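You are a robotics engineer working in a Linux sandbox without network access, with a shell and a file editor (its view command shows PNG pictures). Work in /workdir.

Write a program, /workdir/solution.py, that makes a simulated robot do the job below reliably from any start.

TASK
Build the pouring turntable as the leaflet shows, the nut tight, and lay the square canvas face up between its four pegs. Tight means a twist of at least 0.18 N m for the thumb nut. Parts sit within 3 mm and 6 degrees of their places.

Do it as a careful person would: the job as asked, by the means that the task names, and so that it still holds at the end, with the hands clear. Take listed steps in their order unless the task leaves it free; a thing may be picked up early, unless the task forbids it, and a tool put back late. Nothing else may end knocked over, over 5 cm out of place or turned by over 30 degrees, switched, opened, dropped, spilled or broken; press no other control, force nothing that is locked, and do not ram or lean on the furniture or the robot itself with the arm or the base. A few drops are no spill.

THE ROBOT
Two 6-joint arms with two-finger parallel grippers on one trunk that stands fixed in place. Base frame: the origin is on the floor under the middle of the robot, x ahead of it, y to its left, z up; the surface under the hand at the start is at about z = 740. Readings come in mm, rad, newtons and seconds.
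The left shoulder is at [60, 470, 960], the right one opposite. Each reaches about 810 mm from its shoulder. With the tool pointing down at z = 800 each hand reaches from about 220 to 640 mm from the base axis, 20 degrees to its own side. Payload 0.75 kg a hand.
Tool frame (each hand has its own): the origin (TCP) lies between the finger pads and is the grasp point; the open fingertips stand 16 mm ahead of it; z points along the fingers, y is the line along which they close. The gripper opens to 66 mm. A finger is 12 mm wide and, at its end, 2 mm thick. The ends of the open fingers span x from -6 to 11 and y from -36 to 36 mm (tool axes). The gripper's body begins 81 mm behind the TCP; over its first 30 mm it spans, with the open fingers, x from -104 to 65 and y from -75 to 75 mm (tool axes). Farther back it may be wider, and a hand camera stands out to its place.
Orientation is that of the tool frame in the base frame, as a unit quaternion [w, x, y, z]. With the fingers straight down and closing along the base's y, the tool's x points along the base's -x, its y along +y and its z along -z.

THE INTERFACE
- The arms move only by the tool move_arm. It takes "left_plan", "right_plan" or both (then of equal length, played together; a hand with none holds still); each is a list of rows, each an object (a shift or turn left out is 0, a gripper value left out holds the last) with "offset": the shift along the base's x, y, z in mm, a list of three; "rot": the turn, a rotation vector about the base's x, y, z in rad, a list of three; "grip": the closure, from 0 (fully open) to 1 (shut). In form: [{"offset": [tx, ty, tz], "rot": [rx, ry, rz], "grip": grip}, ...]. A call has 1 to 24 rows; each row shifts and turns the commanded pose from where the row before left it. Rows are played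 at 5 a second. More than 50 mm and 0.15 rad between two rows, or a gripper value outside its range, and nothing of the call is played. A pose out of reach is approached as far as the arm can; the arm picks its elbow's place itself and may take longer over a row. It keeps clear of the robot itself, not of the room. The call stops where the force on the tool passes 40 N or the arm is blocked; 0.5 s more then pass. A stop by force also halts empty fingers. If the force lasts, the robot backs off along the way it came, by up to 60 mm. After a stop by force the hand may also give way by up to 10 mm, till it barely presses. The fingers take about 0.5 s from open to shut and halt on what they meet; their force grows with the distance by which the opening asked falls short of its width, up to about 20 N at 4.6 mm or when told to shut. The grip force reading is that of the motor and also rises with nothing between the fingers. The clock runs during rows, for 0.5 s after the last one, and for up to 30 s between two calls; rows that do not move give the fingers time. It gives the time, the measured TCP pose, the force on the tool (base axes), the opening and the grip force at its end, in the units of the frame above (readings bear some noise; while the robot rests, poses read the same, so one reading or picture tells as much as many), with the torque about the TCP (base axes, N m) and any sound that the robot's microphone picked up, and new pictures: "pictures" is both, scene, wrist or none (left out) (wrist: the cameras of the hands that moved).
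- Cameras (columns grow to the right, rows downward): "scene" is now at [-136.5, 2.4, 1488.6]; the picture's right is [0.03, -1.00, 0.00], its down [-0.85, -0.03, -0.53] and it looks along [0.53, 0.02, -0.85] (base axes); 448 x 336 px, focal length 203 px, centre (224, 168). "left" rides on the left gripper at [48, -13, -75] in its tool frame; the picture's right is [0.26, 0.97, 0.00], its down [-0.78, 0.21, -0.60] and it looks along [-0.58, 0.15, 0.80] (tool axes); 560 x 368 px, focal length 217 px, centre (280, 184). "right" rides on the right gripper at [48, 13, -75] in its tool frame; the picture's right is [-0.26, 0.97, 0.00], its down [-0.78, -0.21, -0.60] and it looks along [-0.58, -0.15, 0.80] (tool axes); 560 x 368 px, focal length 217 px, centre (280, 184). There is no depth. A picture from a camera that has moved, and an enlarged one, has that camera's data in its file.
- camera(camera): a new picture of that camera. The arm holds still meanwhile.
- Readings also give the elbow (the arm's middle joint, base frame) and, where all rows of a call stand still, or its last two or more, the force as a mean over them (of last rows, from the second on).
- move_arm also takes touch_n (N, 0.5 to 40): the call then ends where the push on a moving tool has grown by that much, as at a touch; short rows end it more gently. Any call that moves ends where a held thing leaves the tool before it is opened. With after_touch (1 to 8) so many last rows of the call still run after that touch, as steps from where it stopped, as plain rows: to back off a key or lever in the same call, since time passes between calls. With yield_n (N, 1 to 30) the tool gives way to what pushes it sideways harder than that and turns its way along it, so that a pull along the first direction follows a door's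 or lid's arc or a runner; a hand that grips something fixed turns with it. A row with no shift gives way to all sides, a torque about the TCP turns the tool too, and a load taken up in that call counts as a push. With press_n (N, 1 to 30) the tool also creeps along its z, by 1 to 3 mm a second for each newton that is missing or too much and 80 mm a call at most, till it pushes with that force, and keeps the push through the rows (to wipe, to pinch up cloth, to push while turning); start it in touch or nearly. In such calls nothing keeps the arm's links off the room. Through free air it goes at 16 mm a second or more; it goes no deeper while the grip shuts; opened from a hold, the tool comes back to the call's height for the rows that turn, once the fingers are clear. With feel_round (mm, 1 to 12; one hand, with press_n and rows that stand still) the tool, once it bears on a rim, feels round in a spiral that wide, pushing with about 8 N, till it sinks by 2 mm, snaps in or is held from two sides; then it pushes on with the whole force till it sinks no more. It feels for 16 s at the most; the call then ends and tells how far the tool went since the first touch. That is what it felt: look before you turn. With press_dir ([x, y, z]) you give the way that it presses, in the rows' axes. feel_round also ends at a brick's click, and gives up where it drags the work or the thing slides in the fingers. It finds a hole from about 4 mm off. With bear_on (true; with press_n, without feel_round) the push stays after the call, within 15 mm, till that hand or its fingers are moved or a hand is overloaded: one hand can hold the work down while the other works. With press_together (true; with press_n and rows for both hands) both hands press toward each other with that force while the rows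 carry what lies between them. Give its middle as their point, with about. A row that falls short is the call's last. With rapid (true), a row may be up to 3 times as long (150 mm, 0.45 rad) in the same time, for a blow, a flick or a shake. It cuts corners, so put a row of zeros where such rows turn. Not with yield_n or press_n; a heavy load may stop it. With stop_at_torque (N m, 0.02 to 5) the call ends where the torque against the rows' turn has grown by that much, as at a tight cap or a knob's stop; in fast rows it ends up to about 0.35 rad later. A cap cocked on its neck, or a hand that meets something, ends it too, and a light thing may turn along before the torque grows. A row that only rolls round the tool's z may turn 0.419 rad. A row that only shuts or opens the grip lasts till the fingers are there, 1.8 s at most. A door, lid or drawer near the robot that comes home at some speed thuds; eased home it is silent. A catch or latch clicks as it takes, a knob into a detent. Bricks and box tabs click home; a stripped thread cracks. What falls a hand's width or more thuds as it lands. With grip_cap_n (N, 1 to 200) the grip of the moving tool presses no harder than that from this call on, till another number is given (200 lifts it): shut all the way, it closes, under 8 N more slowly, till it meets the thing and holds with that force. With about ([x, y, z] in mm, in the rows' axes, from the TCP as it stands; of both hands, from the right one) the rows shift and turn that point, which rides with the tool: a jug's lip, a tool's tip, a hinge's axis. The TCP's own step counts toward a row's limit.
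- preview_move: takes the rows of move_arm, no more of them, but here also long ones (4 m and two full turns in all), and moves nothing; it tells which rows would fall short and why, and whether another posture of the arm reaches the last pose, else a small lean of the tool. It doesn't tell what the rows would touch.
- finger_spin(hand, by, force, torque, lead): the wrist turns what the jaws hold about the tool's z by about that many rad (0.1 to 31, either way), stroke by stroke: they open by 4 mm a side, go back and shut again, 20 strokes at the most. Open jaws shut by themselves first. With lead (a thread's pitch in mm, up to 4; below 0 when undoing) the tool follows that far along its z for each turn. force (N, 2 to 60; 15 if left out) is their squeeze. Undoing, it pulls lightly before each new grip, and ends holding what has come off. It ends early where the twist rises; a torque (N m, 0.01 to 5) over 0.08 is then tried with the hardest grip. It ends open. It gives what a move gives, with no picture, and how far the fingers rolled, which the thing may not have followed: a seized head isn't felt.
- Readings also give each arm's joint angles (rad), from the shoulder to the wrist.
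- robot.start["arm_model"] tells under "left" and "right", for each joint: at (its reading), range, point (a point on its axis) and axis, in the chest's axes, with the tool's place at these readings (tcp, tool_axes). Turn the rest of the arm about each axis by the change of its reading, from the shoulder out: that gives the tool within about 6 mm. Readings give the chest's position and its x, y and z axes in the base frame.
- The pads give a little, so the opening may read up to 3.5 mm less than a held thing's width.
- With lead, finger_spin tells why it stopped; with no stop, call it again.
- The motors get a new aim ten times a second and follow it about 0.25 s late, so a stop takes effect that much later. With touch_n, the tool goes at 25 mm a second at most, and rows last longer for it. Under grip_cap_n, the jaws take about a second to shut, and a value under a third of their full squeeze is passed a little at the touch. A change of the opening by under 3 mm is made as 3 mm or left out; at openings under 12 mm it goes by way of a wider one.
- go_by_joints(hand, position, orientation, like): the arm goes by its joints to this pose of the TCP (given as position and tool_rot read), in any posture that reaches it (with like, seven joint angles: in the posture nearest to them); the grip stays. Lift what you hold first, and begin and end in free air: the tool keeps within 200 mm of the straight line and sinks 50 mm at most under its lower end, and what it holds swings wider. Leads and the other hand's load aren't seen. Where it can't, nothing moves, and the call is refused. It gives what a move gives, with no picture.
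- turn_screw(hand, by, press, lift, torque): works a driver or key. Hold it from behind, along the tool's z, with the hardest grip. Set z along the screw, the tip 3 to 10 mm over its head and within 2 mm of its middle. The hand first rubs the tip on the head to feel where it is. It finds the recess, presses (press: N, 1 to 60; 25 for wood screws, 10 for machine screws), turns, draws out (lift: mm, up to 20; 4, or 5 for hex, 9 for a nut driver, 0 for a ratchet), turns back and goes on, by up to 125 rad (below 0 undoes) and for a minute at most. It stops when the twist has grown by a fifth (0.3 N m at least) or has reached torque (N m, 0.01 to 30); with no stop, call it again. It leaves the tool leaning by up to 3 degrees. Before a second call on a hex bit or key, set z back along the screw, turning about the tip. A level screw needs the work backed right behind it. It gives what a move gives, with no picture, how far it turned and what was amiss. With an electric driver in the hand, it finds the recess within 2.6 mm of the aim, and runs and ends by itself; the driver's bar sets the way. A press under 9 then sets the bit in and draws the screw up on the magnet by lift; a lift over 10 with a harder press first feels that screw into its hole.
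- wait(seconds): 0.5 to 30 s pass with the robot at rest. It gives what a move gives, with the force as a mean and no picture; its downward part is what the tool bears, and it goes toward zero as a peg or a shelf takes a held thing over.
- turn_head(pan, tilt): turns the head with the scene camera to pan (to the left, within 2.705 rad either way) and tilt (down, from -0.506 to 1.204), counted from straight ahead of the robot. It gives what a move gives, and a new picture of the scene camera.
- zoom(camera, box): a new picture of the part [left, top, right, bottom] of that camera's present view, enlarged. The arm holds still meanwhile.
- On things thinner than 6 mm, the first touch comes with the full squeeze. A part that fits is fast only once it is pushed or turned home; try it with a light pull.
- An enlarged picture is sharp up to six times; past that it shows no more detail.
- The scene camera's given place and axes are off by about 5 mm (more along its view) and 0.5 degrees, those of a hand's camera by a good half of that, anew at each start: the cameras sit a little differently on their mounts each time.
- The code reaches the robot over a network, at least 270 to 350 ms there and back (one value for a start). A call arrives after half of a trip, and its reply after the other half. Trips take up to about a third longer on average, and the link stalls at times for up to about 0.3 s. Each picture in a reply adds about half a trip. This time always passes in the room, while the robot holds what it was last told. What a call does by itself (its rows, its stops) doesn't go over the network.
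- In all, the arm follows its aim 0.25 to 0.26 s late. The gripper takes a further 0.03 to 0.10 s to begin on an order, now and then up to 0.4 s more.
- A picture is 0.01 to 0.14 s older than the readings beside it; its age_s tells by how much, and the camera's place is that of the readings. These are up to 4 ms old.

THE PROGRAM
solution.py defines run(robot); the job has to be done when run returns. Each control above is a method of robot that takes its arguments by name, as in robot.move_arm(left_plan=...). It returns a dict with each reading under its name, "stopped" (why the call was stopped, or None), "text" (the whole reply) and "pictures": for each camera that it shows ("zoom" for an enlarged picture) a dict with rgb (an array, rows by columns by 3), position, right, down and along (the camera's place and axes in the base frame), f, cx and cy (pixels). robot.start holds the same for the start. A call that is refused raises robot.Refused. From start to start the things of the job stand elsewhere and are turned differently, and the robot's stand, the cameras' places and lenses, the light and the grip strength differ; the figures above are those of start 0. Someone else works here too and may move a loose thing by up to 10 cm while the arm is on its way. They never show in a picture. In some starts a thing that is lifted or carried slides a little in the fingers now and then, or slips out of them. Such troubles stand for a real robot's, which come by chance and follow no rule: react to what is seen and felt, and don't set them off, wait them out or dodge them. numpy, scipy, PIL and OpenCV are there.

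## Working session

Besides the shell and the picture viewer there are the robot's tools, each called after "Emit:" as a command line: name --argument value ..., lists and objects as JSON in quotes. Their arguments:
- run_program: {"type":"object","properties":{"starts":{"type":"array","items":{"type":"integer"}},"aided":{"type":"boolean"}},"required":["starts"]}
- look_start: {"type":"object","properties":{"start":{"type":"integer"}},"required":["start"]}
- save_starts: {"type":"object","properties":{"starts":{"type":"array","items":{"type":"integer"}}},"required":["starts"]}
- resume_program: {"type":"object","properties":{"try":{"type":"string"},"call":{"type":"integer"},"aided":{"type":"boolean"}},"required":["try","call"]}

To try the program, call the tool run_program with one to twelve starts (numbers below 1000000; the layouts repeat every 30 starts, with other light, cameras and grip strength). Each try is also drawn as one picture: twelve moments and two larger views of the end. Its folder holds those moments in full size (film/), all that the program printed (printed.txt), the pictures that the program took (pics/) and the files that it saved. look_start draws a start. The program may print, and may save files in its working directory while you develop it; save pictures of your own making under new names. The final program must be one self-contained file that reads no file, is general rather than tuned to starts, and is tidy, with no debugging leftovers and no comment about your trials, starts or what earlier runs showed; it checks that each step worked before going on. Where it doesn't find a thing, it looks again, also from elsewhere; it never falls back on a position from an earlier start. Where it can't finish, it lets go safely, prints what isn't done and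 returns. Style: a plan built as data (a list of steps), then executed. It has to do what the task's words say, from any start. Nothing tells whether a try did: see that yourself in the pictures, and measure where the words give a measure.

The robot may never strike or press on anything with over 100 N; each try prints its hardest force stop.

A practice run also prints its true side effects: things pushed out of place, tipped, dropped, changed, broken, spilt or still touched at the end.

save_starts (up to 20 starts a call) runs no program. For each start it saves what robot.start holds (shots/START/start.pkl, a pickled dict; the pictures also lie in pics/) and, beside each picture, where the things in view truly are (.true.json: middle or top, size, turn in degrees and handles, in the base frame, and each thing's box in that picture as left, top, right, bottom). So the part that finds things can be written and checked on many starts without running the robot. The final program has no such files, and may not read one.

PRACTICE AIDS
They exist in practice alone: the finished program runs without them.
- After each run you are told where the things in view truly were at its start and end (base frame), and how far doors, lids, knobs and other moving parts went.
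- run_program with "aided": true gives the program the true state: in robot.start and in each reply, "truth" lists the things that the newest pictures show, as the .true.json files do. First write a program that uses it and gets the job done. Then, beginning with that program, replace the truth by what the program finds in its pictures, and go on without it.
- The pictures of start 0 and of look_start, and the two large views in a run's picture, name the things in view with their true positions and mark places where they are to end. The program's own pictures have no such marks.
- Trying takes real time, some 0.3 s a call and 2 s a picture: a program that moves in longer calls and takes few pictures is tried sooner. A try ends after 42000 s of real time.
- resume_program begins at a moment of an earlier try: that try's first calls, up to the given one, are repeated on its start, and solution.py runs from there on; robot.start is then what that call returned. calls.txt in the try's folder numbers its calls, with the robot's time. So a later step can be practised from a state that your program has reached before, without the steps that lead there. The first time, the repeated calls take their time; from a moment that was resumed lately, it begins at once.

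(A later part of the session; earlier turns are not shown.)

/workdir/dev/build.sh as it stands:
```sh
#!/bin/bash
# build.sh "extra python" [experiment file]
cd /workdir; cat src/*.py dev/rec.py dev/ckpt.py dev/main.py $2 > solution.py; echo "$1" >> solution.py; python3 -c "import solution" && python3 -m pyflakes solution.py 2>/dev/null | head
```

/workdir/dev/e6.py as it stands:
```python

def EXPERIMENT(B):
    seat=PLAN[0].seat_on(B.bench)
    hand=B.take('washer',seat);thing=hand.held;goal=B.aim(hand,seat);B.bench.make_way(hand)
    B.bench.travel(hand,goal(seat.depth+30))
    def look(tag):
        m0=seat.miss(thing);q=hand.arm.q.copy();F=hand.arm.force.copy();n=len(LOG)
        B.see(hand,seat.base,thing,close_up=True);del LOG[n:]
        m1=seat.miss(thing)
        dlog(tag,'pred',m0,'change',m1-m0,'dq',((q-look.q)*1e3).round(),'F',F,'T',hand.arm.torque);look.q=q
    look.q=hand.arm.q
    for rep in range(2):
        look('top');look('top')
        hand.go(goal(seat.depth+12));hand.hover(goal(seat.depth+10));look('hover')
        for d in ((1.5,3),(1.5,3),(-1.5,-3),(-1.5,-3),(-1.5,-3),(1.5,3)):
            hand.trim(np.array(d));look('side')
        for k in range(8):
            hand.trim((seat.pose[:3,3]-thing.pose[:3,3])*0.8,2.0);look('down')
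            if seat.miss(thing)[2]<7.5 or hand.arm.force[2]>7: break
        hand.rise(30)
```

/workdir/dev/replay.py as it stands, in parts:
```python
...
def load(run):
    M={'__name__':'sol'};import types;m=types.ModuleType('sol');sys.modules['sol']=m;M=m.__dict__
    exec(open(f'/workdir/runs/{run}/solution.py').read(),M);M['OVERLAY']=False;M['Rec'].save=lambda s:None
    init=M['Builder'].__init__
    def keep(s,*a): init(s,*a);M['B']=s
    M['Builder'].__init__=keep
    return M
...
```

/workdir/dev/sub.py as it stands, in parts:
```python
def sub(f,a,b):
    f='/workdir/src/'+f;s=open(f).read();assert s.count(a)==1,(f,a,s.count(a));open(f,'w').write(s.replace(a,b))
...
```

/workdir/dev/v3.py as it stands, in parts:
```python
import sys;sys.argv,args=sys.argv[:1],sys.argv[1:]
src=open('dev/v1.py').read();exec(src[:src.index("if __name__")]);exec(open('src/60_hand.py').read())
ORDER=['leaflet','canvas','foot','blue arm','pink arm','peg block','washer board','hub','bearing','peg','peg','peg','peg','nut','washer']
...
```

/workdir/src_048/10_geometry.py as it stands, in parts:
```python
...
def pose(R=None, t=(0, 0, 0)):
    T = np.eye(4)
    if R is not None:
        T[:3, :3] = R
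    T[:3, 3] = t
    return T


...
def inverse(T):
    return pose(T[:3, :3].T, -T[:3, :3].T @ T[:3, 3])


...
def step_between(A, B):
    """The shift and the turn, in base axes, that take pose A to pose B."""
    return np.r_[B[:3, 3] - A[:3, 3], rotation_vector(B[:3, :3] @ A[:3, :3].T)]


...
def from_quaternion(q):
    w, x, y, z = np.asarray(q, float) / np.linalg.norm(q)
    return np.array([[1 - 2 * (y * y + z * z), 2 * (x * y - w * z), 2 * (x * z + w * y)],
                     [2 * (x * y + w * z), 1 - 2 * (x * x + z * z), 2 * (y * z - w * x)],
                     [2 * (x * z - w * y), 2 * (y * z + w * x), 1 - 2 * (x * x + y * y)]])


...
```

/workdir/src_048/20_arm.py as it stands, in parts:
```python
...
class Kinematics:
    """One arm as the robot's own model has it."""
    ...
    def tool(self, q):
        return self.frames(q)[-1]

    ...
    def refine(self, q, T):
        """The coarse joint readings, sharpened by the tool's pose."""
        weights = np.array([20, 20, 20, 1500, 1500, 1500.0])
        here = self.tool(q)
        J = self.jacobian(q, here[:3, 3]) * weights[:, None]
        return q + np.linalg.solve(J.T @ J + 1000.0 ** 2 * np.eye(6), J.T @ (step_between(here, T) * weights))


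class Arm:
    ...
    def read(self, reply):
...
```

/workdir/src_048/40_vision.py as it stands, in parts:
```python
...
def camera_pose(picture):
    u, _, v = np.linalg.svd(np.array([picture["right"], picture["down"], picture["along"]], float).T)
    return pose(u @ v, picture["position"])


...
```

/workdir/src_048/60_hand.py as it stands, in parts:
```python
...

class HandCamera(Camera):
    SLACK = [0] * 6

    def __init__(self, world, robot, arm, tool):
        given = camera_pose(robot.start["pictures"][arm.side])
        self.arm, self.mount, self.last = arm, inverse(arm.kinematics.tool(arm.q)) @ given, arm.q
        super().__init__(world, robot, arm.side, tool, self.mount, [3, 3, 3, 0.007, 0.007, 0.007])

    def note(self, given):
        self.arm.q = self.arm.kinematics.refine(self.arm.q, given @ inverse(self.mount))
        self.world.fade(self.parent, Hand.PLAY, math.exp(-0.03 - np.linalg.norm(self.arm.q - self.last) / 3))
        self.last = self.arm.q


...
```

```bash
cd /workdir && cat > dev/t27.py <<'EOF'
import sys,pickle,glob,numpy as np
for f in ['10_geometry','20_arm','40_vision']: exec(open(f'/workdir/src/{f}.py').read())
np.set_printoptions(linewidth=220,suppress=True,precision=1)
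log=pickle.load(open('/workdir/runs/049_start34/log.pkl','rb'));start=pickle.load(open('/workdir/runs/048_start34/log.pkl','rb'))[0][2]
side='right';K=Kinematics(start,side)
Traw=lambda r:pose(from_quaternion(r[side+'_tool_rot']),r[side+'_position'])
Q=lambda r:np.array(r[side+'_joint angles'])[K.JOINTS]*K.signs
m=inverse(K.tool(Q(start)))@camera_pose(start['pictures'][side]);s=np.array([1,1,1,1e3,1e3,1e3]);last=start
for i,(n,kw,r) in enumerate(log[1:],1):
    if side+'_position' in r:
        last=r;print(i,'read',Traw(r)[:3,3],'r-fk',step_between(K.tool(Q(r)),Traw(r))*s,end=' ' if log[min(i+1,len(log)-1)][0] in('zoom','camera') else '\n')
    if n in('camera','zoom') and kw['camera']==side:
        C=camera_pose(next(iter(r['pictures'].values())))@inverse(m)
        print('  cam-read',step_between(Traw(last),C)*s)
EOF
python3 dev/t27.py | sed -n '1,60p'
```

```text
1 read [ 329.7 -449.   984.6] r-fk [ 0.   0.3 -0.2 -0.1 -1.9  0. ]
2 read [ 329.7 -449.1  984.6] r-fk [ 0.   0.2 -0.2 -0.1 -1.9  0. ]
3 read [ 481.1 -103.4  807.5] r-fk [ 0.2 -0.2  0.2  0.2 -0.  -1.3]   cam-read [ 0.7  0.5 -0.7  1.6 -0.8  0.1]
5 read [ 481.  -103.7  801.1] r-fk [ 0.6 -0.1  0.1  0.8 -2.1 -3.2]
6 read [ 481.8 -103.   782.1] r-fk [ 0.5 -0.2  0.3  1.  -2.1  0.5]
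7 read [ 482.8 -103.8  779.1] r-fk [ 0.  -0.5 -0.4  0.2  0.1 -1.4]   cam-read [ 0.6  0.2 -0.3 -1.4  2.1  0. ]
9 read [ 480.6 -104.5  773.2] r-fk [ 0.1 -0.2  0.4  0.7  0.2 -0.2]
10 read [ 482.3 -102.9  772.7] r-fk [ 0.2 -0.3  0.2  0.7  0.4 -0. ]
11 read [ 483.  -105.2  768.8] r-fk [ 0.3 -0.3  0.1  1.   0.6 -0.8]
12 read [ 481.4 -106.   766.4] r-fk [ 0.1 -0.3 -0.4  0.9  0.7 -1.2]
13 read [ 481.1 -103.9  766.5] r-fk [ 0.3 -0.2 -0.4  1.3 -1.3 -0.8]
14 read [ 482.3 -101.8  766.9] r-fk [ 0.1  0.   0.4  1.3 -0.  -0.6]
15 read [ 482.7 -103.   766.5] r-fk [ 0.1  0.1  0.1  0.7  0.5 -0.2]
16 read [ 483.2 -104.4  766.3] r-fk [ 0.2  0.2  0.   2.4 -1.4 -1.1]
17 read [ 483.5 -104.1  766.2] r-fk [ 0.3  0.1  0.2  0.  -0.5 -1.6]
18 read [ 483.4 -103.8  801.5] r-fk [-0.  -0.3 -0.7 -0.8  1.8 -0.5]
19 read [300.5  37.1 876.4] r-fk [-0.7  0.2 -0.6 -0.7 -0.3  0.7]   cam-read [ 1.   1.3 -0.2 -0.1  0.7  0.1]
  cam-read [ 1.   1.4 -0.1  0.3  0.5  0.2]
22 read [301.6  35.5 858. ] r-fk [-0.1 -0.1 -0.4 -0.3 -0.8 -1.1]
23 read [303.2  34.8 851.7] r-fk [-0.  -0.2 -0.5  0.5  0.6 -0.7]   cam-read [ 1.1  1.4 -0.6 -1.7 -0.1 -0.3]
25 read [304.9  37.9 852.5] r-fk [ 0.5 -0.2  0.  -0.8 -0.7 -1.6]   cam-read [ 0.6  1.2 -0.2  0.9  0.4  0.5]
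27 read [305.9  41.2 853.3] r-fk [-0.2  0.5 -0.1  1.7 -0.4  0.3]   cam-read [ 1.   1.   0.1 -0.6 -0.1 -0.7]
29 read [305.5  38.3 852.7] r-fk [-0.3 -0.2 -0.6 -0.3 -1.1 -0.6]   cam-read [ 0.9  0.9 -0.4 -1.8  1.4  0.2]
31 read [304.3  34.9 851.7] r-fk [-0.2 -0.1 -0.6  0.4  0.8  0.3]   cam-read [ 0.4  1.3  0.2 -1.2  1.5 -1.3]
33 read [304.2  34.6 851.6] r-fk [ 0.2 -0.1 -0.5 -0.3 -1.3 -0.7]   cam-read [ 0.5  1.1  0.  -0.5  1.5  0.3]
35 read [303.6  34.6 851.3] r-fk [ 0.2 -0.4 -0.8 -2.   0.3  0.1]   cam-read [ 0.6  1.1 -0.  -0.   0.7 -0.9]
37 read [303.9  35.  851.4] r-fk [ 0.4 -0.2  0.   0.9 -0.3 -1.6]   cam-read [ 0.6  1.1 -0.4 -1.7  0.8  0.6]
39 read [304.4  35.6 850.3] r-fk [ 0.6 -0.1 -0.2  0.8  1.6 -1.3]   cam-read [ 0.3  1.2 -0.1 -1.1 -1.1  0.4]
41 read [304.7  37.6 850.8] r-fk [ 0.   0.7  0.5  2.  -2.7 -0.9]   cam-read [ 0.6  1.2 -0.3 -0.4  1.5  0.6]
43 read [303.5  36.8 849.7] r-fk [-0.4 -0.2 -0.6 -0.2 -0.7 -0.3]   cam-read [ 0.2  0.7 -0.7 -3.4  2.3  0.1]
45 read [303.2  35.6 846.6] r-fk [-0.3  0.1 -1.  -0.5  1.4  0.8]   cam-read [ 0.6  1.   0.  -0.8 -1.2 -0.9]
47 read [303.   34.9 843.9] r-fk [-0.1  0.6 -0.2  1.7 -1.1  0.1]   cam-read [ 0.9  1.  -0.2 -0.6  0.6 -0.7]
49 read [303.4  34.8 841.8] r-fk [ 0.1  0.2 -0.3  0.6  0.8 -0.6]   cam-read [ 0.5  1.2  0.  -0.7 -1.   0.4]
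51 read [303.5  34.7 840.9] r-fk [ 0.1 -0.2 -0.2 -0.3  1.3 -0.6]   cam-read [ 0.6  1.1 -0.  -0.5 -1.3 -0.2]
53 read [303.   33.4 867.7] r-fk [ 0.5 -0.1  0.2  1.3 -1.5 -1.2]   cam-read [ 0.7  1.3  0.5 -0.1 -0.4  0.6]
  cam-read [ 0.8  1.5  0.9  0.5 -0.7  0.7]
56 read [307.7  36.7 859.9] r-fk [ 0.1  0.1 -0.1  2.4 -2.3 -0. ]
57 read [303.7  36.6 855.5] r-fk [-0.4  0.2 -0.1  1.1  0.6  0.4]   cam-read [ 0.7  1.4 -0.5 -0.6 -0.2 -0.7]
59 read [303.9  39.  853.7] r-fk [-0.8  0.1 -0.   0.8  0.3 -1. ]   cam-read [ 0.7  1.6 -0.2 -0.5 -0.5  1.8]
61 read [303.4  40.6 853.6] r-fk [ 0.  -0.4 -0.5 -1.4 -0.2 -0.5]   cam-read [ 0.4  1.8  0.2  2.3  0.7 -0.5]
63 read [303.4  39.6 852.5] r-fk [-0.  -0.1 -0.3 -0.  -0.9  0.2]   cam-read [ 0.7  1.1  0.  -1.6  0.9 -0.9]
65 read [301.5  35.7 851.1] r-fk [-0.2 -0.2 -0.3 -0.3 -0.  -0.6]   cam-read [ 0.6  1.1 -0.3 -0.7  0.1  0.2]
67 read [299.3  30.9 848.3] r-fk [ 0.   0.2 -0.1  0.9 -0.4 -0.7]   cam-read [ 0.5  1.  -0.2 -1.4  0.   0.1]
69 read [299.9  34.6 849.2] r-fk [-0.3  0.3 -0.1 -0.4 -1.9  0.2]   cam-read [ 0.6  1.2 -0.3 -0.1  1.9 -0.3]
71 read [302.8  35.3 849.7] r-fk [-0.1  0.5 -0.1  0.9 -2.4  0.8]   cam-read [ 0.9  1.1 -0.1 -0.2  0.3 -0. ]
73 read [302.9  35.6 849.4] r-fk [-0.5  0.5  0.5  2.6 -0.7  0. ]   cam-read [ 0.8  1.1 -0.1 -2.1  0.6 -0.4]
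75 read [303.   36.2 847.6] r-fk [ 0.5  0.3  0.3  2.5 -0.7 -2. ]   cam-read [ 0.7  1.1 -0.4 -1.   0.6 -0.3]
77 read [303.5  37.  846.8] r-fk [ 0.6  0.1  0.2  3.4 -0.1 -2. ]   cam-read [ 0.7  1.4 -0.  -1.8 -0.3 -0.6]
79 read [303.7  37.7 846.1] r-fk [ 0.4  0.1  0.6  3.2 -1.4 -0.3]   cam-read [ 0.8  1.2 -0.3 -2.   0.6 -0.5]
81 read [304.1  35.2 842.5] r-fk [ 0.3 -0.2 -0.   0.3  1.6 -2.2]   cam-read [ 0.4  1.  -0.4 -1.6 -0.4  0.9]
83 read [303.6  34.8 840.2] r-fk [ 0.2  0.1  0.3  2.  -0.2  0.4]   cam-read [ 0.8  1.  -0.2 -1.6  0.2 -1.6]
85 read [302.8  34.7 868. ] r-fk [-0.   0.  -0.3  0.5 -0.  -1.7]
```

```bash
cd /workdir && cat > /tmp/ed1.py <<'EOF'
exec(open('/workdir/dev/sub.py').read())
sub('60_hand.py', '''class HandCamera(Camera):
    SLACK = [0] * 6

    def __init__(self, world, robot, arm, tool):
        given = camera_pose(robot.start["pictures"][arm.side])
        self.arm, self.mount, self.last = arm, inverse(arm.kinematics.tool(arm.q)) @ given, arm.q
        super().__init__(world, robot, arm.side, tool, self.mount, [3, 3, 3, 0.007, 0.007, 0.007])

    def note(self, given):
        self.arm.q = self.arm.kinematics.refine(self.arm.q, given @ inverse(self.mount))
''', '''class HandCamera(Camera):
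    """It is placed by the arm's own readings, which are steadier than the pose given with a picture."""

    SLACK = [0] * 6

    def __init__(self, world, robot, arm, tool):
        self.arm, self.last = arm, arm.q
        mount = inverse(arm.kinematics.tool(arm.q)) @ camera_pose(robot.start["pictures"][arm.side])
        super().__init__(world, robot, arm.side, tool, mount, [3, 3, 3, 0.007, 0.007, 0.007])

    def note(self, given):
''')
EOF
python3 /tmp/ed1.py; dev/build.sh "RESUME=('048_start34',219)" dev/e6.py; cat dev/replay.py
```

```text
"""exact replay: M=load(run) gives the module dict of that run's solution; play(M,run,upto) runs it till call upto."""
import sys,pickle,glob,os,numpy as np
from PIL import Image
class Stop(BaseException): pass
class Replay:
    class Refused(Exception): pass
    def __init__(s,run,upto=10**9):
        s.dir=os.path.abspath(f'/workdir/runs/{run}');s.log=pickle.load(open(s.dir+'/log.pkl','rb'));s.i=0;s.upto=upto;s.start=s.log[0][2]
    def pic(s,i):
        k=sum(len(r.get('pictures') or ()) for _,_,r in s.log[1:i])
        f=sorted((f for f in glob.glob(f'{s.dir}/pics/*.png') if '/000_' not in f),key=lambda f:int(f.split('/')[-1].split('_')[0]))
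        return np.array(Image.open(f[k]).convert('RGB'))
    def __getattr__(s,name):
        def f(**kw):
            s.i+=1
            if s.i>s.upto or s.i>=len(s.log): raise Stop
            n,k,r=s.log[s.i];assert n==name,(s.i,n,name)
            r=dict(r);r['pictures']={c:dict(p,rgb=s.pic(s.i)) for c,p in r.get('pictures',{}).items()}
            return r
        return f
def load(run):
    M={'__name__':'sol'};import types;m=types.ModuleType('sol');sys.modules['sol']=m;M=m.__dict__
    exec(open(f'/workdir/runs/{run}/solution.py').read(),M);M['OVERLAY']=False;M['Rec'].save=lambda s:None
    init=M['Builder'].__init__
    def keep(s,*a): init(s,*a);M['B']=s
    M['Builder'].__init__=keep
    return M
def play(M,run,upto=10**9):
    try: M['run'](Replay(run,upto))
    except Stop: pass
    return M['B']
```

Emit:
resume_program --try "048_start34" --call 219 --aided true

```text
start 34: the program ran to its end; ended at 430 s after 78 calls; force stops 0; side effects: spin washer is still touched; picture: runs/050_start34/film.png
truly, at the start (base frame, mm): spindle foot middle [299.0, 42.0, 771.0], turned 170.0 degrees; thrust bearing middle [209.0, 186.0, 745.0], turned -177.0 degrees; turntable hub middle [427.0, 100.0, 765.0], turned -170.0 degrees; blue cross arm middle [280.0, -203.0, 747.0], turned -84.0 degrees; steel washer middle [480.0, -96.0, 757.0], turned -86.0 degrees; canvas peg middle [360.0, -123.0, 763.0], turned -94.0 degrees; canvas peg middle [356.0, -178.0, 763.0], turned -94.0 degrees; canvas peg middle [351.0, -233.0, 763.0], turned -94.0 degrees; canvas peg middle [315.0, -346.0, 759.0], turned 127.0 degrees; square blank canvas middle [415.0, 252.0, 788.0], turned -115.0 degrees; thumb nut middle [474.0, -170.0, 753.0],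 turned 104.0 degrees; peg block middle [354.0, -206.0, 748.0], turned -94.0 degrees; washer board middle [482.0, -126.0, 748.0], turned -86.0 degrees; leaflet middle [676.0, 50.0, 873.0], turned -75.0 degrees
truly, at the end (base frame, mm): spindle foot middle [299.0, 42.0, 771.0], turned 170.0 degrees; turntable hub middle [299.0, 43.0, 806.0], turned -167.0 degrees; blue cross arm middle [299.0, 42.0, 816.0], turned 27.0 degrees; pink cross arm middle [299.0, 42.0, 816.0], turned 118.0 degrees; steel washer middle [299.0, 42.0, 858.0], turned -55.0 degrees; canvas peg middle [360.0, -123.0, 763.0], turned -94.0 degrees; canvas peg middle [356.0, -178.0, 763.0], turned -94.0 degrees; canvas peg middle [351.0, -233.0, 763.0], turned -94.0 degrees; canvas peg middle [315.0, -346.0, 759.0], turned 127.0 degrees; square blank canvas middle [415.0, 252.0, 788.0], turned -115.0 degrees; thumb nut middle [474.0, -170.0, 753.0], turned 104.0 degrees; canvas stand block middle [415.0, 252.0, 760.0], turned -115.0 degrees; washer board middle [482.0, -126.0, 748.0], turned -86.0 degrees; peg block middle [354.0, -206.0, 748.0], turned -94.0 degrees; leaflet middle [676.0, 50.0, 873.0], turned -75.0 degrees
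cpu 4
```

```bash
cd /workdir && cat runs/050*/log.txt | cut -c1-130
```

```text
move washer right 0.71 lean 0.3
#4 pic1 right: *washer 0.77/1.3(-0.0,0.1,0.0)
#8 pic2 right: *washer 0.80/1.3(0.1,0.3,0.2)
top pred [-3.39  1.82 42.97] change [-0.48  0.48  0.98] dq [0. 0. 0. 0. 0. 0.] F [ -5.  -11.3  -0.2] T [ 0.06 -0.07 -0.09]
top pred [-3.87  2.3  43.95] change [-0.07 -0.09  0.11] dq [0. 0. 0. 0. 0. 0.] F [ -5.  -11.3  -0.2] T [ 0.06 -0.07 -0.09]
hover pred [ 1.51 -0.06 19.92] change [ 0.03 -0.29  0.07] dq [ -7.  52. -15. -10.  -5.   1.] F [ -5.  -12.8   0.5] T [ 0.09 -0.03 
side pred [ 3.15  3.56 20.79] change [-0.19  0.09 -0.03] dq [ -1.   3.  -5.   4. -14.  -2.] F [-3.5 -6.7  1.5] T [-0.13  0.04 -0.0
side pred [ 5.55  7.77 22.45] change [ 0.28  0.06 -0.27] dq [  0.  -0.  -1.  -6. -23.   1.] F [-1.  -2.9  0.8] T [-0.11  0.07  0.0
side pred [ 4.06  4.68 21.04] change [0.04 0.03 0.03] dq [ 0.  0. -1.  2. 19.  1.] F [-2.2 -7.1 -0.3] T [ 0.08 -0.11  0.07]
side pred [ 2.02  1.21 20.  ] change [-0.02 -0.13 -0.07] dq [ 0.  0. -1.  2. 21.  0.] F [ -5.4 -11.1   0.4] T [ 0.08 -0.12  0.01]
side pred [ 1.58 -1.74 19.25] change [-0.18 -0.14  0.  ] dq [ 0.  1. -1. -5. 15. -1.] F [-3.6 -8.9  0.1] T [ 0.11 -0.02  0.08]
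side pred [ 2.85  1.73 20.09] change [0.2  0.56 0.4 ] dq [  0.   0.  -0.   0. -19.   8.] F [-0.8 -2.8  1.5] T [-0.13  0.01 -0.04]
down pred [ 1.71  1.06 19.5 ] change [-0.26 -0.56 -0.25] dq [-0.  1.  0.  5.  8. -0.] F [-1.6 -4.7  1.7] T [ 0.06 -0.06  0.03]
down pred [-0.42  0.36 18.19] change [-0.02  0.05 -0.04] dq [ 0.  1.  1.  9.  2. -3.] F [-2.1 -3.9  1.6] T [-0.01  0.   -0.09]
down pred [-0.26  1.55 17.97] change [ 0.12 -0.1   0.03] dq [ 0.  2. -1.  0. -4. -2.] F [0.6 1.6 4.2] T [-0.14  0.07 -0.09]
down pred [ 0.51  0.22 15.5 ] change [-0.1  -0.35 -0.91] dq [ 0.  4.  2. -7. -0.  1.] F [ 1.4 -0.1  3.4] T [-0.04  0.05  0.06]
down pred [ 0.58  0.   12.39] change [0.1  0.28 0.68] dq [-0.  4.  1. -0. -5. -2.] F [1.5 3.  3.9] T [-0.14  0.1   0.08]
down pred [-0.4  -1.03  8.69] change [-0.06  0.18  0.08] dq [0. 7. 1. 2. 3. 0.] F [-2.4 -5.1  2.5] T [ 0.1  -0.09 -0.02]
down pred [-0.59 -0.87  7.76] change [0.01 0.03 0.2 ] dq [-0.  2. -0.  1. -0. -0.] F [-0.9 -2.5  1.8] T [-0.13  0.   -0.02]
down pred [-0.03  1.16  6.94] change [-0.06 -0.57 -0.31] dq [  0.   1.   3.   0. -16.   1.] F [0.8 1.7 3.6] T [-0.15  0.01 -0.01]
top pred [ 0.48 -0.3  35.11] change [0.35 1.09 0.76] dq [  0. -38. -33.  -3.  73.  -1.] F [ 0.9 -0.4 -4.4] T [ 0.08 -0.06  0.1 ]
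top pred [ 0.83  0.79 35.88] change [0.56 0.4  0.75] dq [0. 0. 0. 0. 0. 0.] F [ 0.9 -0.4 -4.4] T [ 0.08 -0.06  0.1 ]
hover pred [-2.23 -0.66 17.25] change [ 0.74 -0.84 -1.55] dq [ 12.   9.  55. -30. -71.  24.] F [-2.5 -6.   2.3] T [ 0.04 -0.1   0.
side pred [-0.72  0.43 15.57] change [-0.93 -0.26  0.32] dq [  0.   2.  -1.  -1. -10.   2.] F [-2.2 -5.7  1.5] T [-0.05  0.05  0.0
side pred [-0.36  2.32 16.58] change [-0.39  0.18 -0.05] dq [  0.   0.  -1.  -2. -11.   2.] F [-2.2 -7.   0.7] T [-0.04  0.    0.1
side pred [-0.85  2.93 16.56] change [-0.14 -0.1  -0.09] dq [ 1.  0. -0. -2. -1.  3.] F [2.  4.2 1.2] T [ 0.11 -0.04  0.04]
side pred [-3.06 -1.39 15.  ] change [0.2  0.01 0.03] dq [ 0.  0.  1.  1. 22. -0.] F [ 0.2 -2.   0.3] T [ 0.11 -0.02  0.07]
side pred [-4.45 -3.87 14.13] change [-0.46 -0.27 -0.16] dq [-0.  0.  0.  3. 13.  1.] F [1.2 0.8 0.8] T [ 0.08 -0.08  0.07]
side pred [-3.93 -2.51 14.24] change [0.3  0.45 0.25] dq [ 0.  0.  0. -2. -9.  1.] F [ 0.  -0.4  1.9] T [-0.09  0.05  0.1 ]
down pred [-1.9  -0.19 14.7 ] change [0.53 0.43 0.18] dq [  0.   1.  -0.  -6. -12.   2.] F [-0.7 -2.8  2. ] T [-0.09  0.11  0.13]
down pred [-0.35  1.58 15.37] change [-0.6  -0.42 -0.47] dq [ 1. -0.  1. -4. -9.  0.] F [ 1.2 -0.2  2.6] T [-0.13  0.03  0.04]
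down pred [ 0.45  0.8  12.57] change [-0.29 -0.   -0.11] dq [ -0.   1.   9.  -9. -15.   5.] F [1.  0.2 2.2] T [ 0.05 -0.01  0.06]
down pred [ 0.38 -1.19 10.5 ] change [0.4  0.25 0.31] dq [-0.  3.  1. -5.  6.  7.] F [-0.6 -1.9  2.2] T [-0.13  0.07  0.05]
down pred [ 0.32 -0.31  8.02] change [-0.04 -0.35 -0.24] dq [ 1.  6. -1. -0. -4.  0.] F [-0.8 -4.2  2.7] T [-0.11  0.03  0.11]
down pred [ 0.17 -0.66  6.97] change [ 0.1   0.15 -0.3 ] dq [ 0.  1.  0. -1. -1.  3.] F [-0.7 -3.7  2.9] T [-0.08  0.08  0.08]
```

```bash
cd /workdir; wc src/*.py; cat src/10_geometry.py src/20_arm.py
```

```text
   127    579   3425 src/10_geometry.py
   132    762   6385 src/20_arm.py
   228   1453  10794 src/30_shapes.py
    84    584   4422 src/40_vision.py
   357   2137  17966 src/50_world.py
   213   1133   9863 src/60_hand.py
   303   1927  16476 src/70_bench.py
   306   2187  16001 src/80_plans.py
   581   2956  28492 src/85_skills.py
    76    380   3446 src/90_plan.py
  2407  14098 117270 total
"""Builds the pouring turntable and lays the canvas between its pegs.

Lengths are in mm, angles in rad. A pose is a 4x4 matrix; a twist is (shift, turn).
One Kalman filter holds the arms' and cameras' calibration together with the poses of
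all things; it is fed by fitting edge models of the things to the pictures.
"""
import contextlib
import itertools
import math
from dataclasses import dataclass, field, replace

import cv2
import numpy as np

TABLE = 740.0
SIDES = ("left", "right")


class Trouble(Exception):
    """A step did not work out."""


# ---------------------------------------------------------------- geometry

def rotation(vector):
    return cv2.Rodrigues(np.asarray(vector, float))[0]


def rotation_vector(R):
    w = np.array([R[2, 1] - R[1, 2], R[0, 2] - R[2, 0], R[1, 0] - R[0, 1]]) / 2
    sine, cosine = np.linalg.norm(w), (np.trace(R) - 1) / 2
    if sine < 1e-6:
        return w if cosine > 0 else cv2.Rodrigues(R.copy())[0].ravel()
    return w / sine * math.atan2(sine, cosine)


def pose(R=None, t=(0, 0, 0)):
    T = np.eye(4)
    if R is not None:
        T[:3, :3] = R
    T[:3, 3] = t
    return T


def shift(x=0.0, y=0.0, z=0.0):
    return pose(t=(x, y, z))


def turn_x(a):
    c, s = math.cos(a), math.sin(a)
    return np.array([[1, 0, 0, 0], [0, c, -s, 0], [0, s, c, 0], [0, 0, 0, 1]])


def turn_y(a):
    c, s = math.cos(a), math.sin(a)
    return np.array([[c, 0, s, 0], [0, 1, 0, 0], [-s, 0, c, 0], [0, 0, 0, 1]])


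def turn_z(a):
    c, s = math.cos(a), math.sin(a)
    return np.array([[c, -s, 0, 0], [s, c, 0, 0], [0, 0, 1, 0], [0, 0, 0, 1]])


def inverse(T):
    return pose(T[:3, :3].T, -T[:3, :3].T @ T[:3, 3])


def from_twist(x):
    return pose(rotation(x[3:]), x[:3])


def to_twist(T):
    return np.r_[T[:3, 3], rotation_vector(T[:3, :3])]


def step_between(A, B):
    """The shift and the turn, in base axes, that take pose A to pose B."""
    return np.r_[B[:3, 3] - A[:3, 3], rotation_vector(B[:3, :3] @ A[:3, :3].T)]


def stepped(T, step):
    return pose(rotation(step[3:]) @ T[:3, :3], T[:3, 3] + step[:3])


def adjoint(T):
    """Maps a twist in the frame T to the same motion in the frame that T is given in."""
    R, (x, y, z) = T[:3, :3], T[:3, 3]
    A = np.zeros((6, 6))
    A[:3, :3] = A[3:, 3:] = R
    A[:3, 3:] = np.array([[0, -z, y], [z, 0, -x], [-y, x, 0]]) @ R
    return A


def apply(T, points):
    return np.asarray(points, float) @ T[:3, :3].T + T[:3, 3]


def from_quaternion(q):
    w, x, y, z = np.asarray(q, float) / np.linalg.norm(q)
    return np.array([[1 - 2 * (y * y + z * z), 2 * (x * y - w * z), 2 * (x * z + w * y)],
                     [2 * (x * y + w * z), 1 - 2 * (x * x + z * z), 2 * (y * z - w * x)],
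                     [2 * (x * z - w * y), 2 * (y * z + w * x), 1 - 2 * (x * x + y * y)]])


def heading(T):
    return math.atan2(T[1, 0], T[0, 0])


def tilt(T):
    return math.acos(max(-1.0, min(1.0, T[2, 2])))


def wrap(angle, period=2 * math.pi):
    return (angle + period / 2) % period - period / 2


def backed_off(T, distance=55):
    """A pose of the tool, drawn back on the level against the way that it points."""
    return pose(t=-distance * T[:3, 2] * (1, 1, 0) / math.hypot(*T[:2, 2])) @ T


def apart(a, b):
    """Distance between two points or poses, seen from above."""
    a, b = (p[:2, 3] if np.ndim(p) == 2 else np.asarray(p[:2]) for p in (a, b))
    return float(np.linalg.norm(a - b))


# ---------------------------------------------------------------- arms

class Kinematics:
    """One arm as the robot's own model has it."""

    JOINTS = [0, 1, 3, 4, 5, 6]
    AXES = [2, 1, 1, 2, 1, 2]
    CRANK, UPPER, FOREARM, HAND = 59.55, 300.0, 299.9, 199.8

    def __init__(self, start, side):
        model = start["arm_model"][side]
        self.shoulder = np.array(model["point"][1]) + start["chest position"]
        self.signs = np.array([-1, 1, 1, -1, 1, -1]) if side == "left" else np.ones(6)
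        self.low, self.high = np.array(model["range"])[self.JOINTS].T

    def frames(self, q):
        """The frame of each joint, and last that of the tool."""
        turret = pose(t=self.shoulder) @ turn_z(q[0])
        upper = turret @ turn_y(q[1])
        elbow = upper @ shift(self.CRANK, 0, self.UPPER) @ turn_y(q[2])
        forearm = elbow @ shift(z=self.FOREARM) @ turn_z(q[3])
        wrist = forearm @ turn_y(q[4])
        flange = wrist @ turn_z(q[5])
        return [turret, upper, elbow, forearm, wrist, flange, flange @ shift(z=self.HAND)]

    def tool(self, q):
        return self.frames(q)[-1]

    def jacobian(self, q, origin=(0, 0, 0)):
        frames = np.array(self.frames(q)[:6])
        axes = frames[np.arange(6), :3, self.AXES]
        return np.vstack([np.cross(frames[:, :3, 3] - origin, axes).T, axes.T])

    def solve(self, T):
        """Joint angles for a tool pose, with the elbow up and the wrist not flipped; None if too far."""
        x, y, z = T[:3, 3] - self.HAND * T[:3, 2] - self.shoulder
        upper, crank = math.hypot(self.CRANK, self.UPPER), math.atan2(self.CRANK, self.UPPER)
        cosine = (x * x + y * y + z * z - upper ** 2 - self.FOREARM ** 2) / (2 * upper * self.FOREARM)
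        if abs(cosine) > 1:
            return None
        bend = math.acos(cosine)
        q0, q2 = math.atan2(y, x), bend + crank
        q1 = (math.atan2(math.hypot(x, y), z) - crank
              - math.atan2(self.FOREARM * math.sin(bend), upper + self.FOREARM * cosine))
        M = (turn_z(q0) @ turn_y(q1 + q2)).T @ T
        return np.array([q0, q1, q2, math.atan2(M[1, 2], M[0, 2]), tilt(M), math.atan2(M[2, 1], -M[2, 0])])

    def margin(self, q):
        """How far the joints stay from their ends, and the elbow and the wrist from being straight."""
        return min((q - self.low).min(), (self.high - q).min(), q[2] - 0.4, q[4] - 0.2)

    def refine(self, q, T):
        """The coarse joint readings, sharpened by the tool's pose."""
        weights = np.array([20, 20, 20, 1500, 1500, 1500.0])
        here = self.tool(q)
        J = self.jacobian(q, here[:3, 3]) * weights[:, None]
        return q + np.linalg.solve(J.T @ J + 1000.0 ** 2 * np.eye(6), J.T @ (step_between(here, T) * weights))


class Arm:
    """Drives one arm in its joints, allowing for how far each soft joint trails its command."""

    GIVE = np.array([6.3, 6.3, 6.3, 15, 15, 15]) * 1e-3                             # rad per N m
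    BAND = np.array([[-3, -16, -7, 0, 0, 0], [3, 7, 4.5, 0, 0, 0]]) * 1e-3          # the lead that overcomes friction
    SAG, SAG_AT = 5.4, (0, 0, -126)     # the weight that the motors leave to the joints' springs, and where on the tool

    def __init__(self, robot, side):
        self.robot, self.side = robot, side
        self.kinematics = Kinematics(robot.start, side)
        self.read(robot.start)

    def read(self, reply):
        get = lambda name: reply[f"{self.side}_{name}"]
        joints = np.array(get("joint angles"))[Kinematics.JOINTS] * self.kinematics.signs
        self.q = self.kinematics.refine(joints, pose(from_quaternion(get("tool_rot")), get("position")))
        self.gap = get("finger_gap")
        self.force, self.torque = np.array(get("force")), np.array(get("torque"))
        wrist = self.kinematics.frames(self.q)[4][:3, 3]
        self.lead = -self.GIVE * (self.kinematics.jacobian(self.q, wrist).T @ np.r_[self.force / 1000, self.torque])

    @property
    def twist(self):
        """The torque with which the last joint turns the tool clockwise, with that joint's friction."""
        return -self.torque @ self.kinematics.tool(self.q)[:3, 2]

    def lead_for(self, q, force, at):
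        """The lead with which the arm pushes with this force at a point of the tool."""
        return self.GIVE * (np.asarray(force) / 1000 @ self.kinematics.jacobian(q, apply(self.kinematics.tool(q), at))[:3])

    def command(self, q):
        """The pose to command for these joint angles."""
        return self.kinematics.tool(q + self.lead_for(q, (0, 0, self.SAG), self.SAG_AT))

    def rows(self, path, speed):
        """Rows through the joint angles in path, each of speed mm at most."""
        rows = []
        for a, b in itertools.pairwise(path):
            count, excess = 0, max(np.abs(b - a).max() / 0.1, 1)
            while excess >= 1:
                count = math.ceil(max(count, 1) * excess)
                steps = np.array([step_between(*pair)
                                  for pair in itertools.pairwise(map(self.command, np.linspace(a, b, count + 1)))])
                excess = (np.linalg.norm(steps.reshape(-1, 2, 3), axis=2) / (speed, 0.12)).max() - 0.15
            rows += [{"offset": step[:3].tolist(), "rot": step[3:].tolist()} for step in steps]
        return rows

    def play(self, rows, **options):
        """Plays rows; gives the reason if they were stopped."""
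        for first in range(0, len(rows), 24):
            reply = self.robot.move_arm(**{f"{self.side}_plan": rows[first:first + 24]}, **options)
            self.read(reply)
            if reply["stopped"]:
                return reply["stopped"]
        return None

    def drive(self, path, speed=35.0, **options):
        """Goes through the joint angles in path."""
        before, lead = self.q, np.clip(self.lead, *self.BAND)
        aims = [before + self.lead]
        for q in path:
            lead = np.where(np.abs(q - before) > 0.0015, np.where(q < before, *self.BAND), lead)
            aims.append(q + lead)
            before = q
        return self.play(self.rows(aims, speed), **options)

    def relax(self):
        """Takes the commanded pose back till the arm pushes on nothing."""
        for _ in range(3):
            self.play(self.rows([self.q + 0.65 * self.lead, self.q], 15.0))
            if np.abs(self.lead[:3]).max() < 0.006:
                break
```

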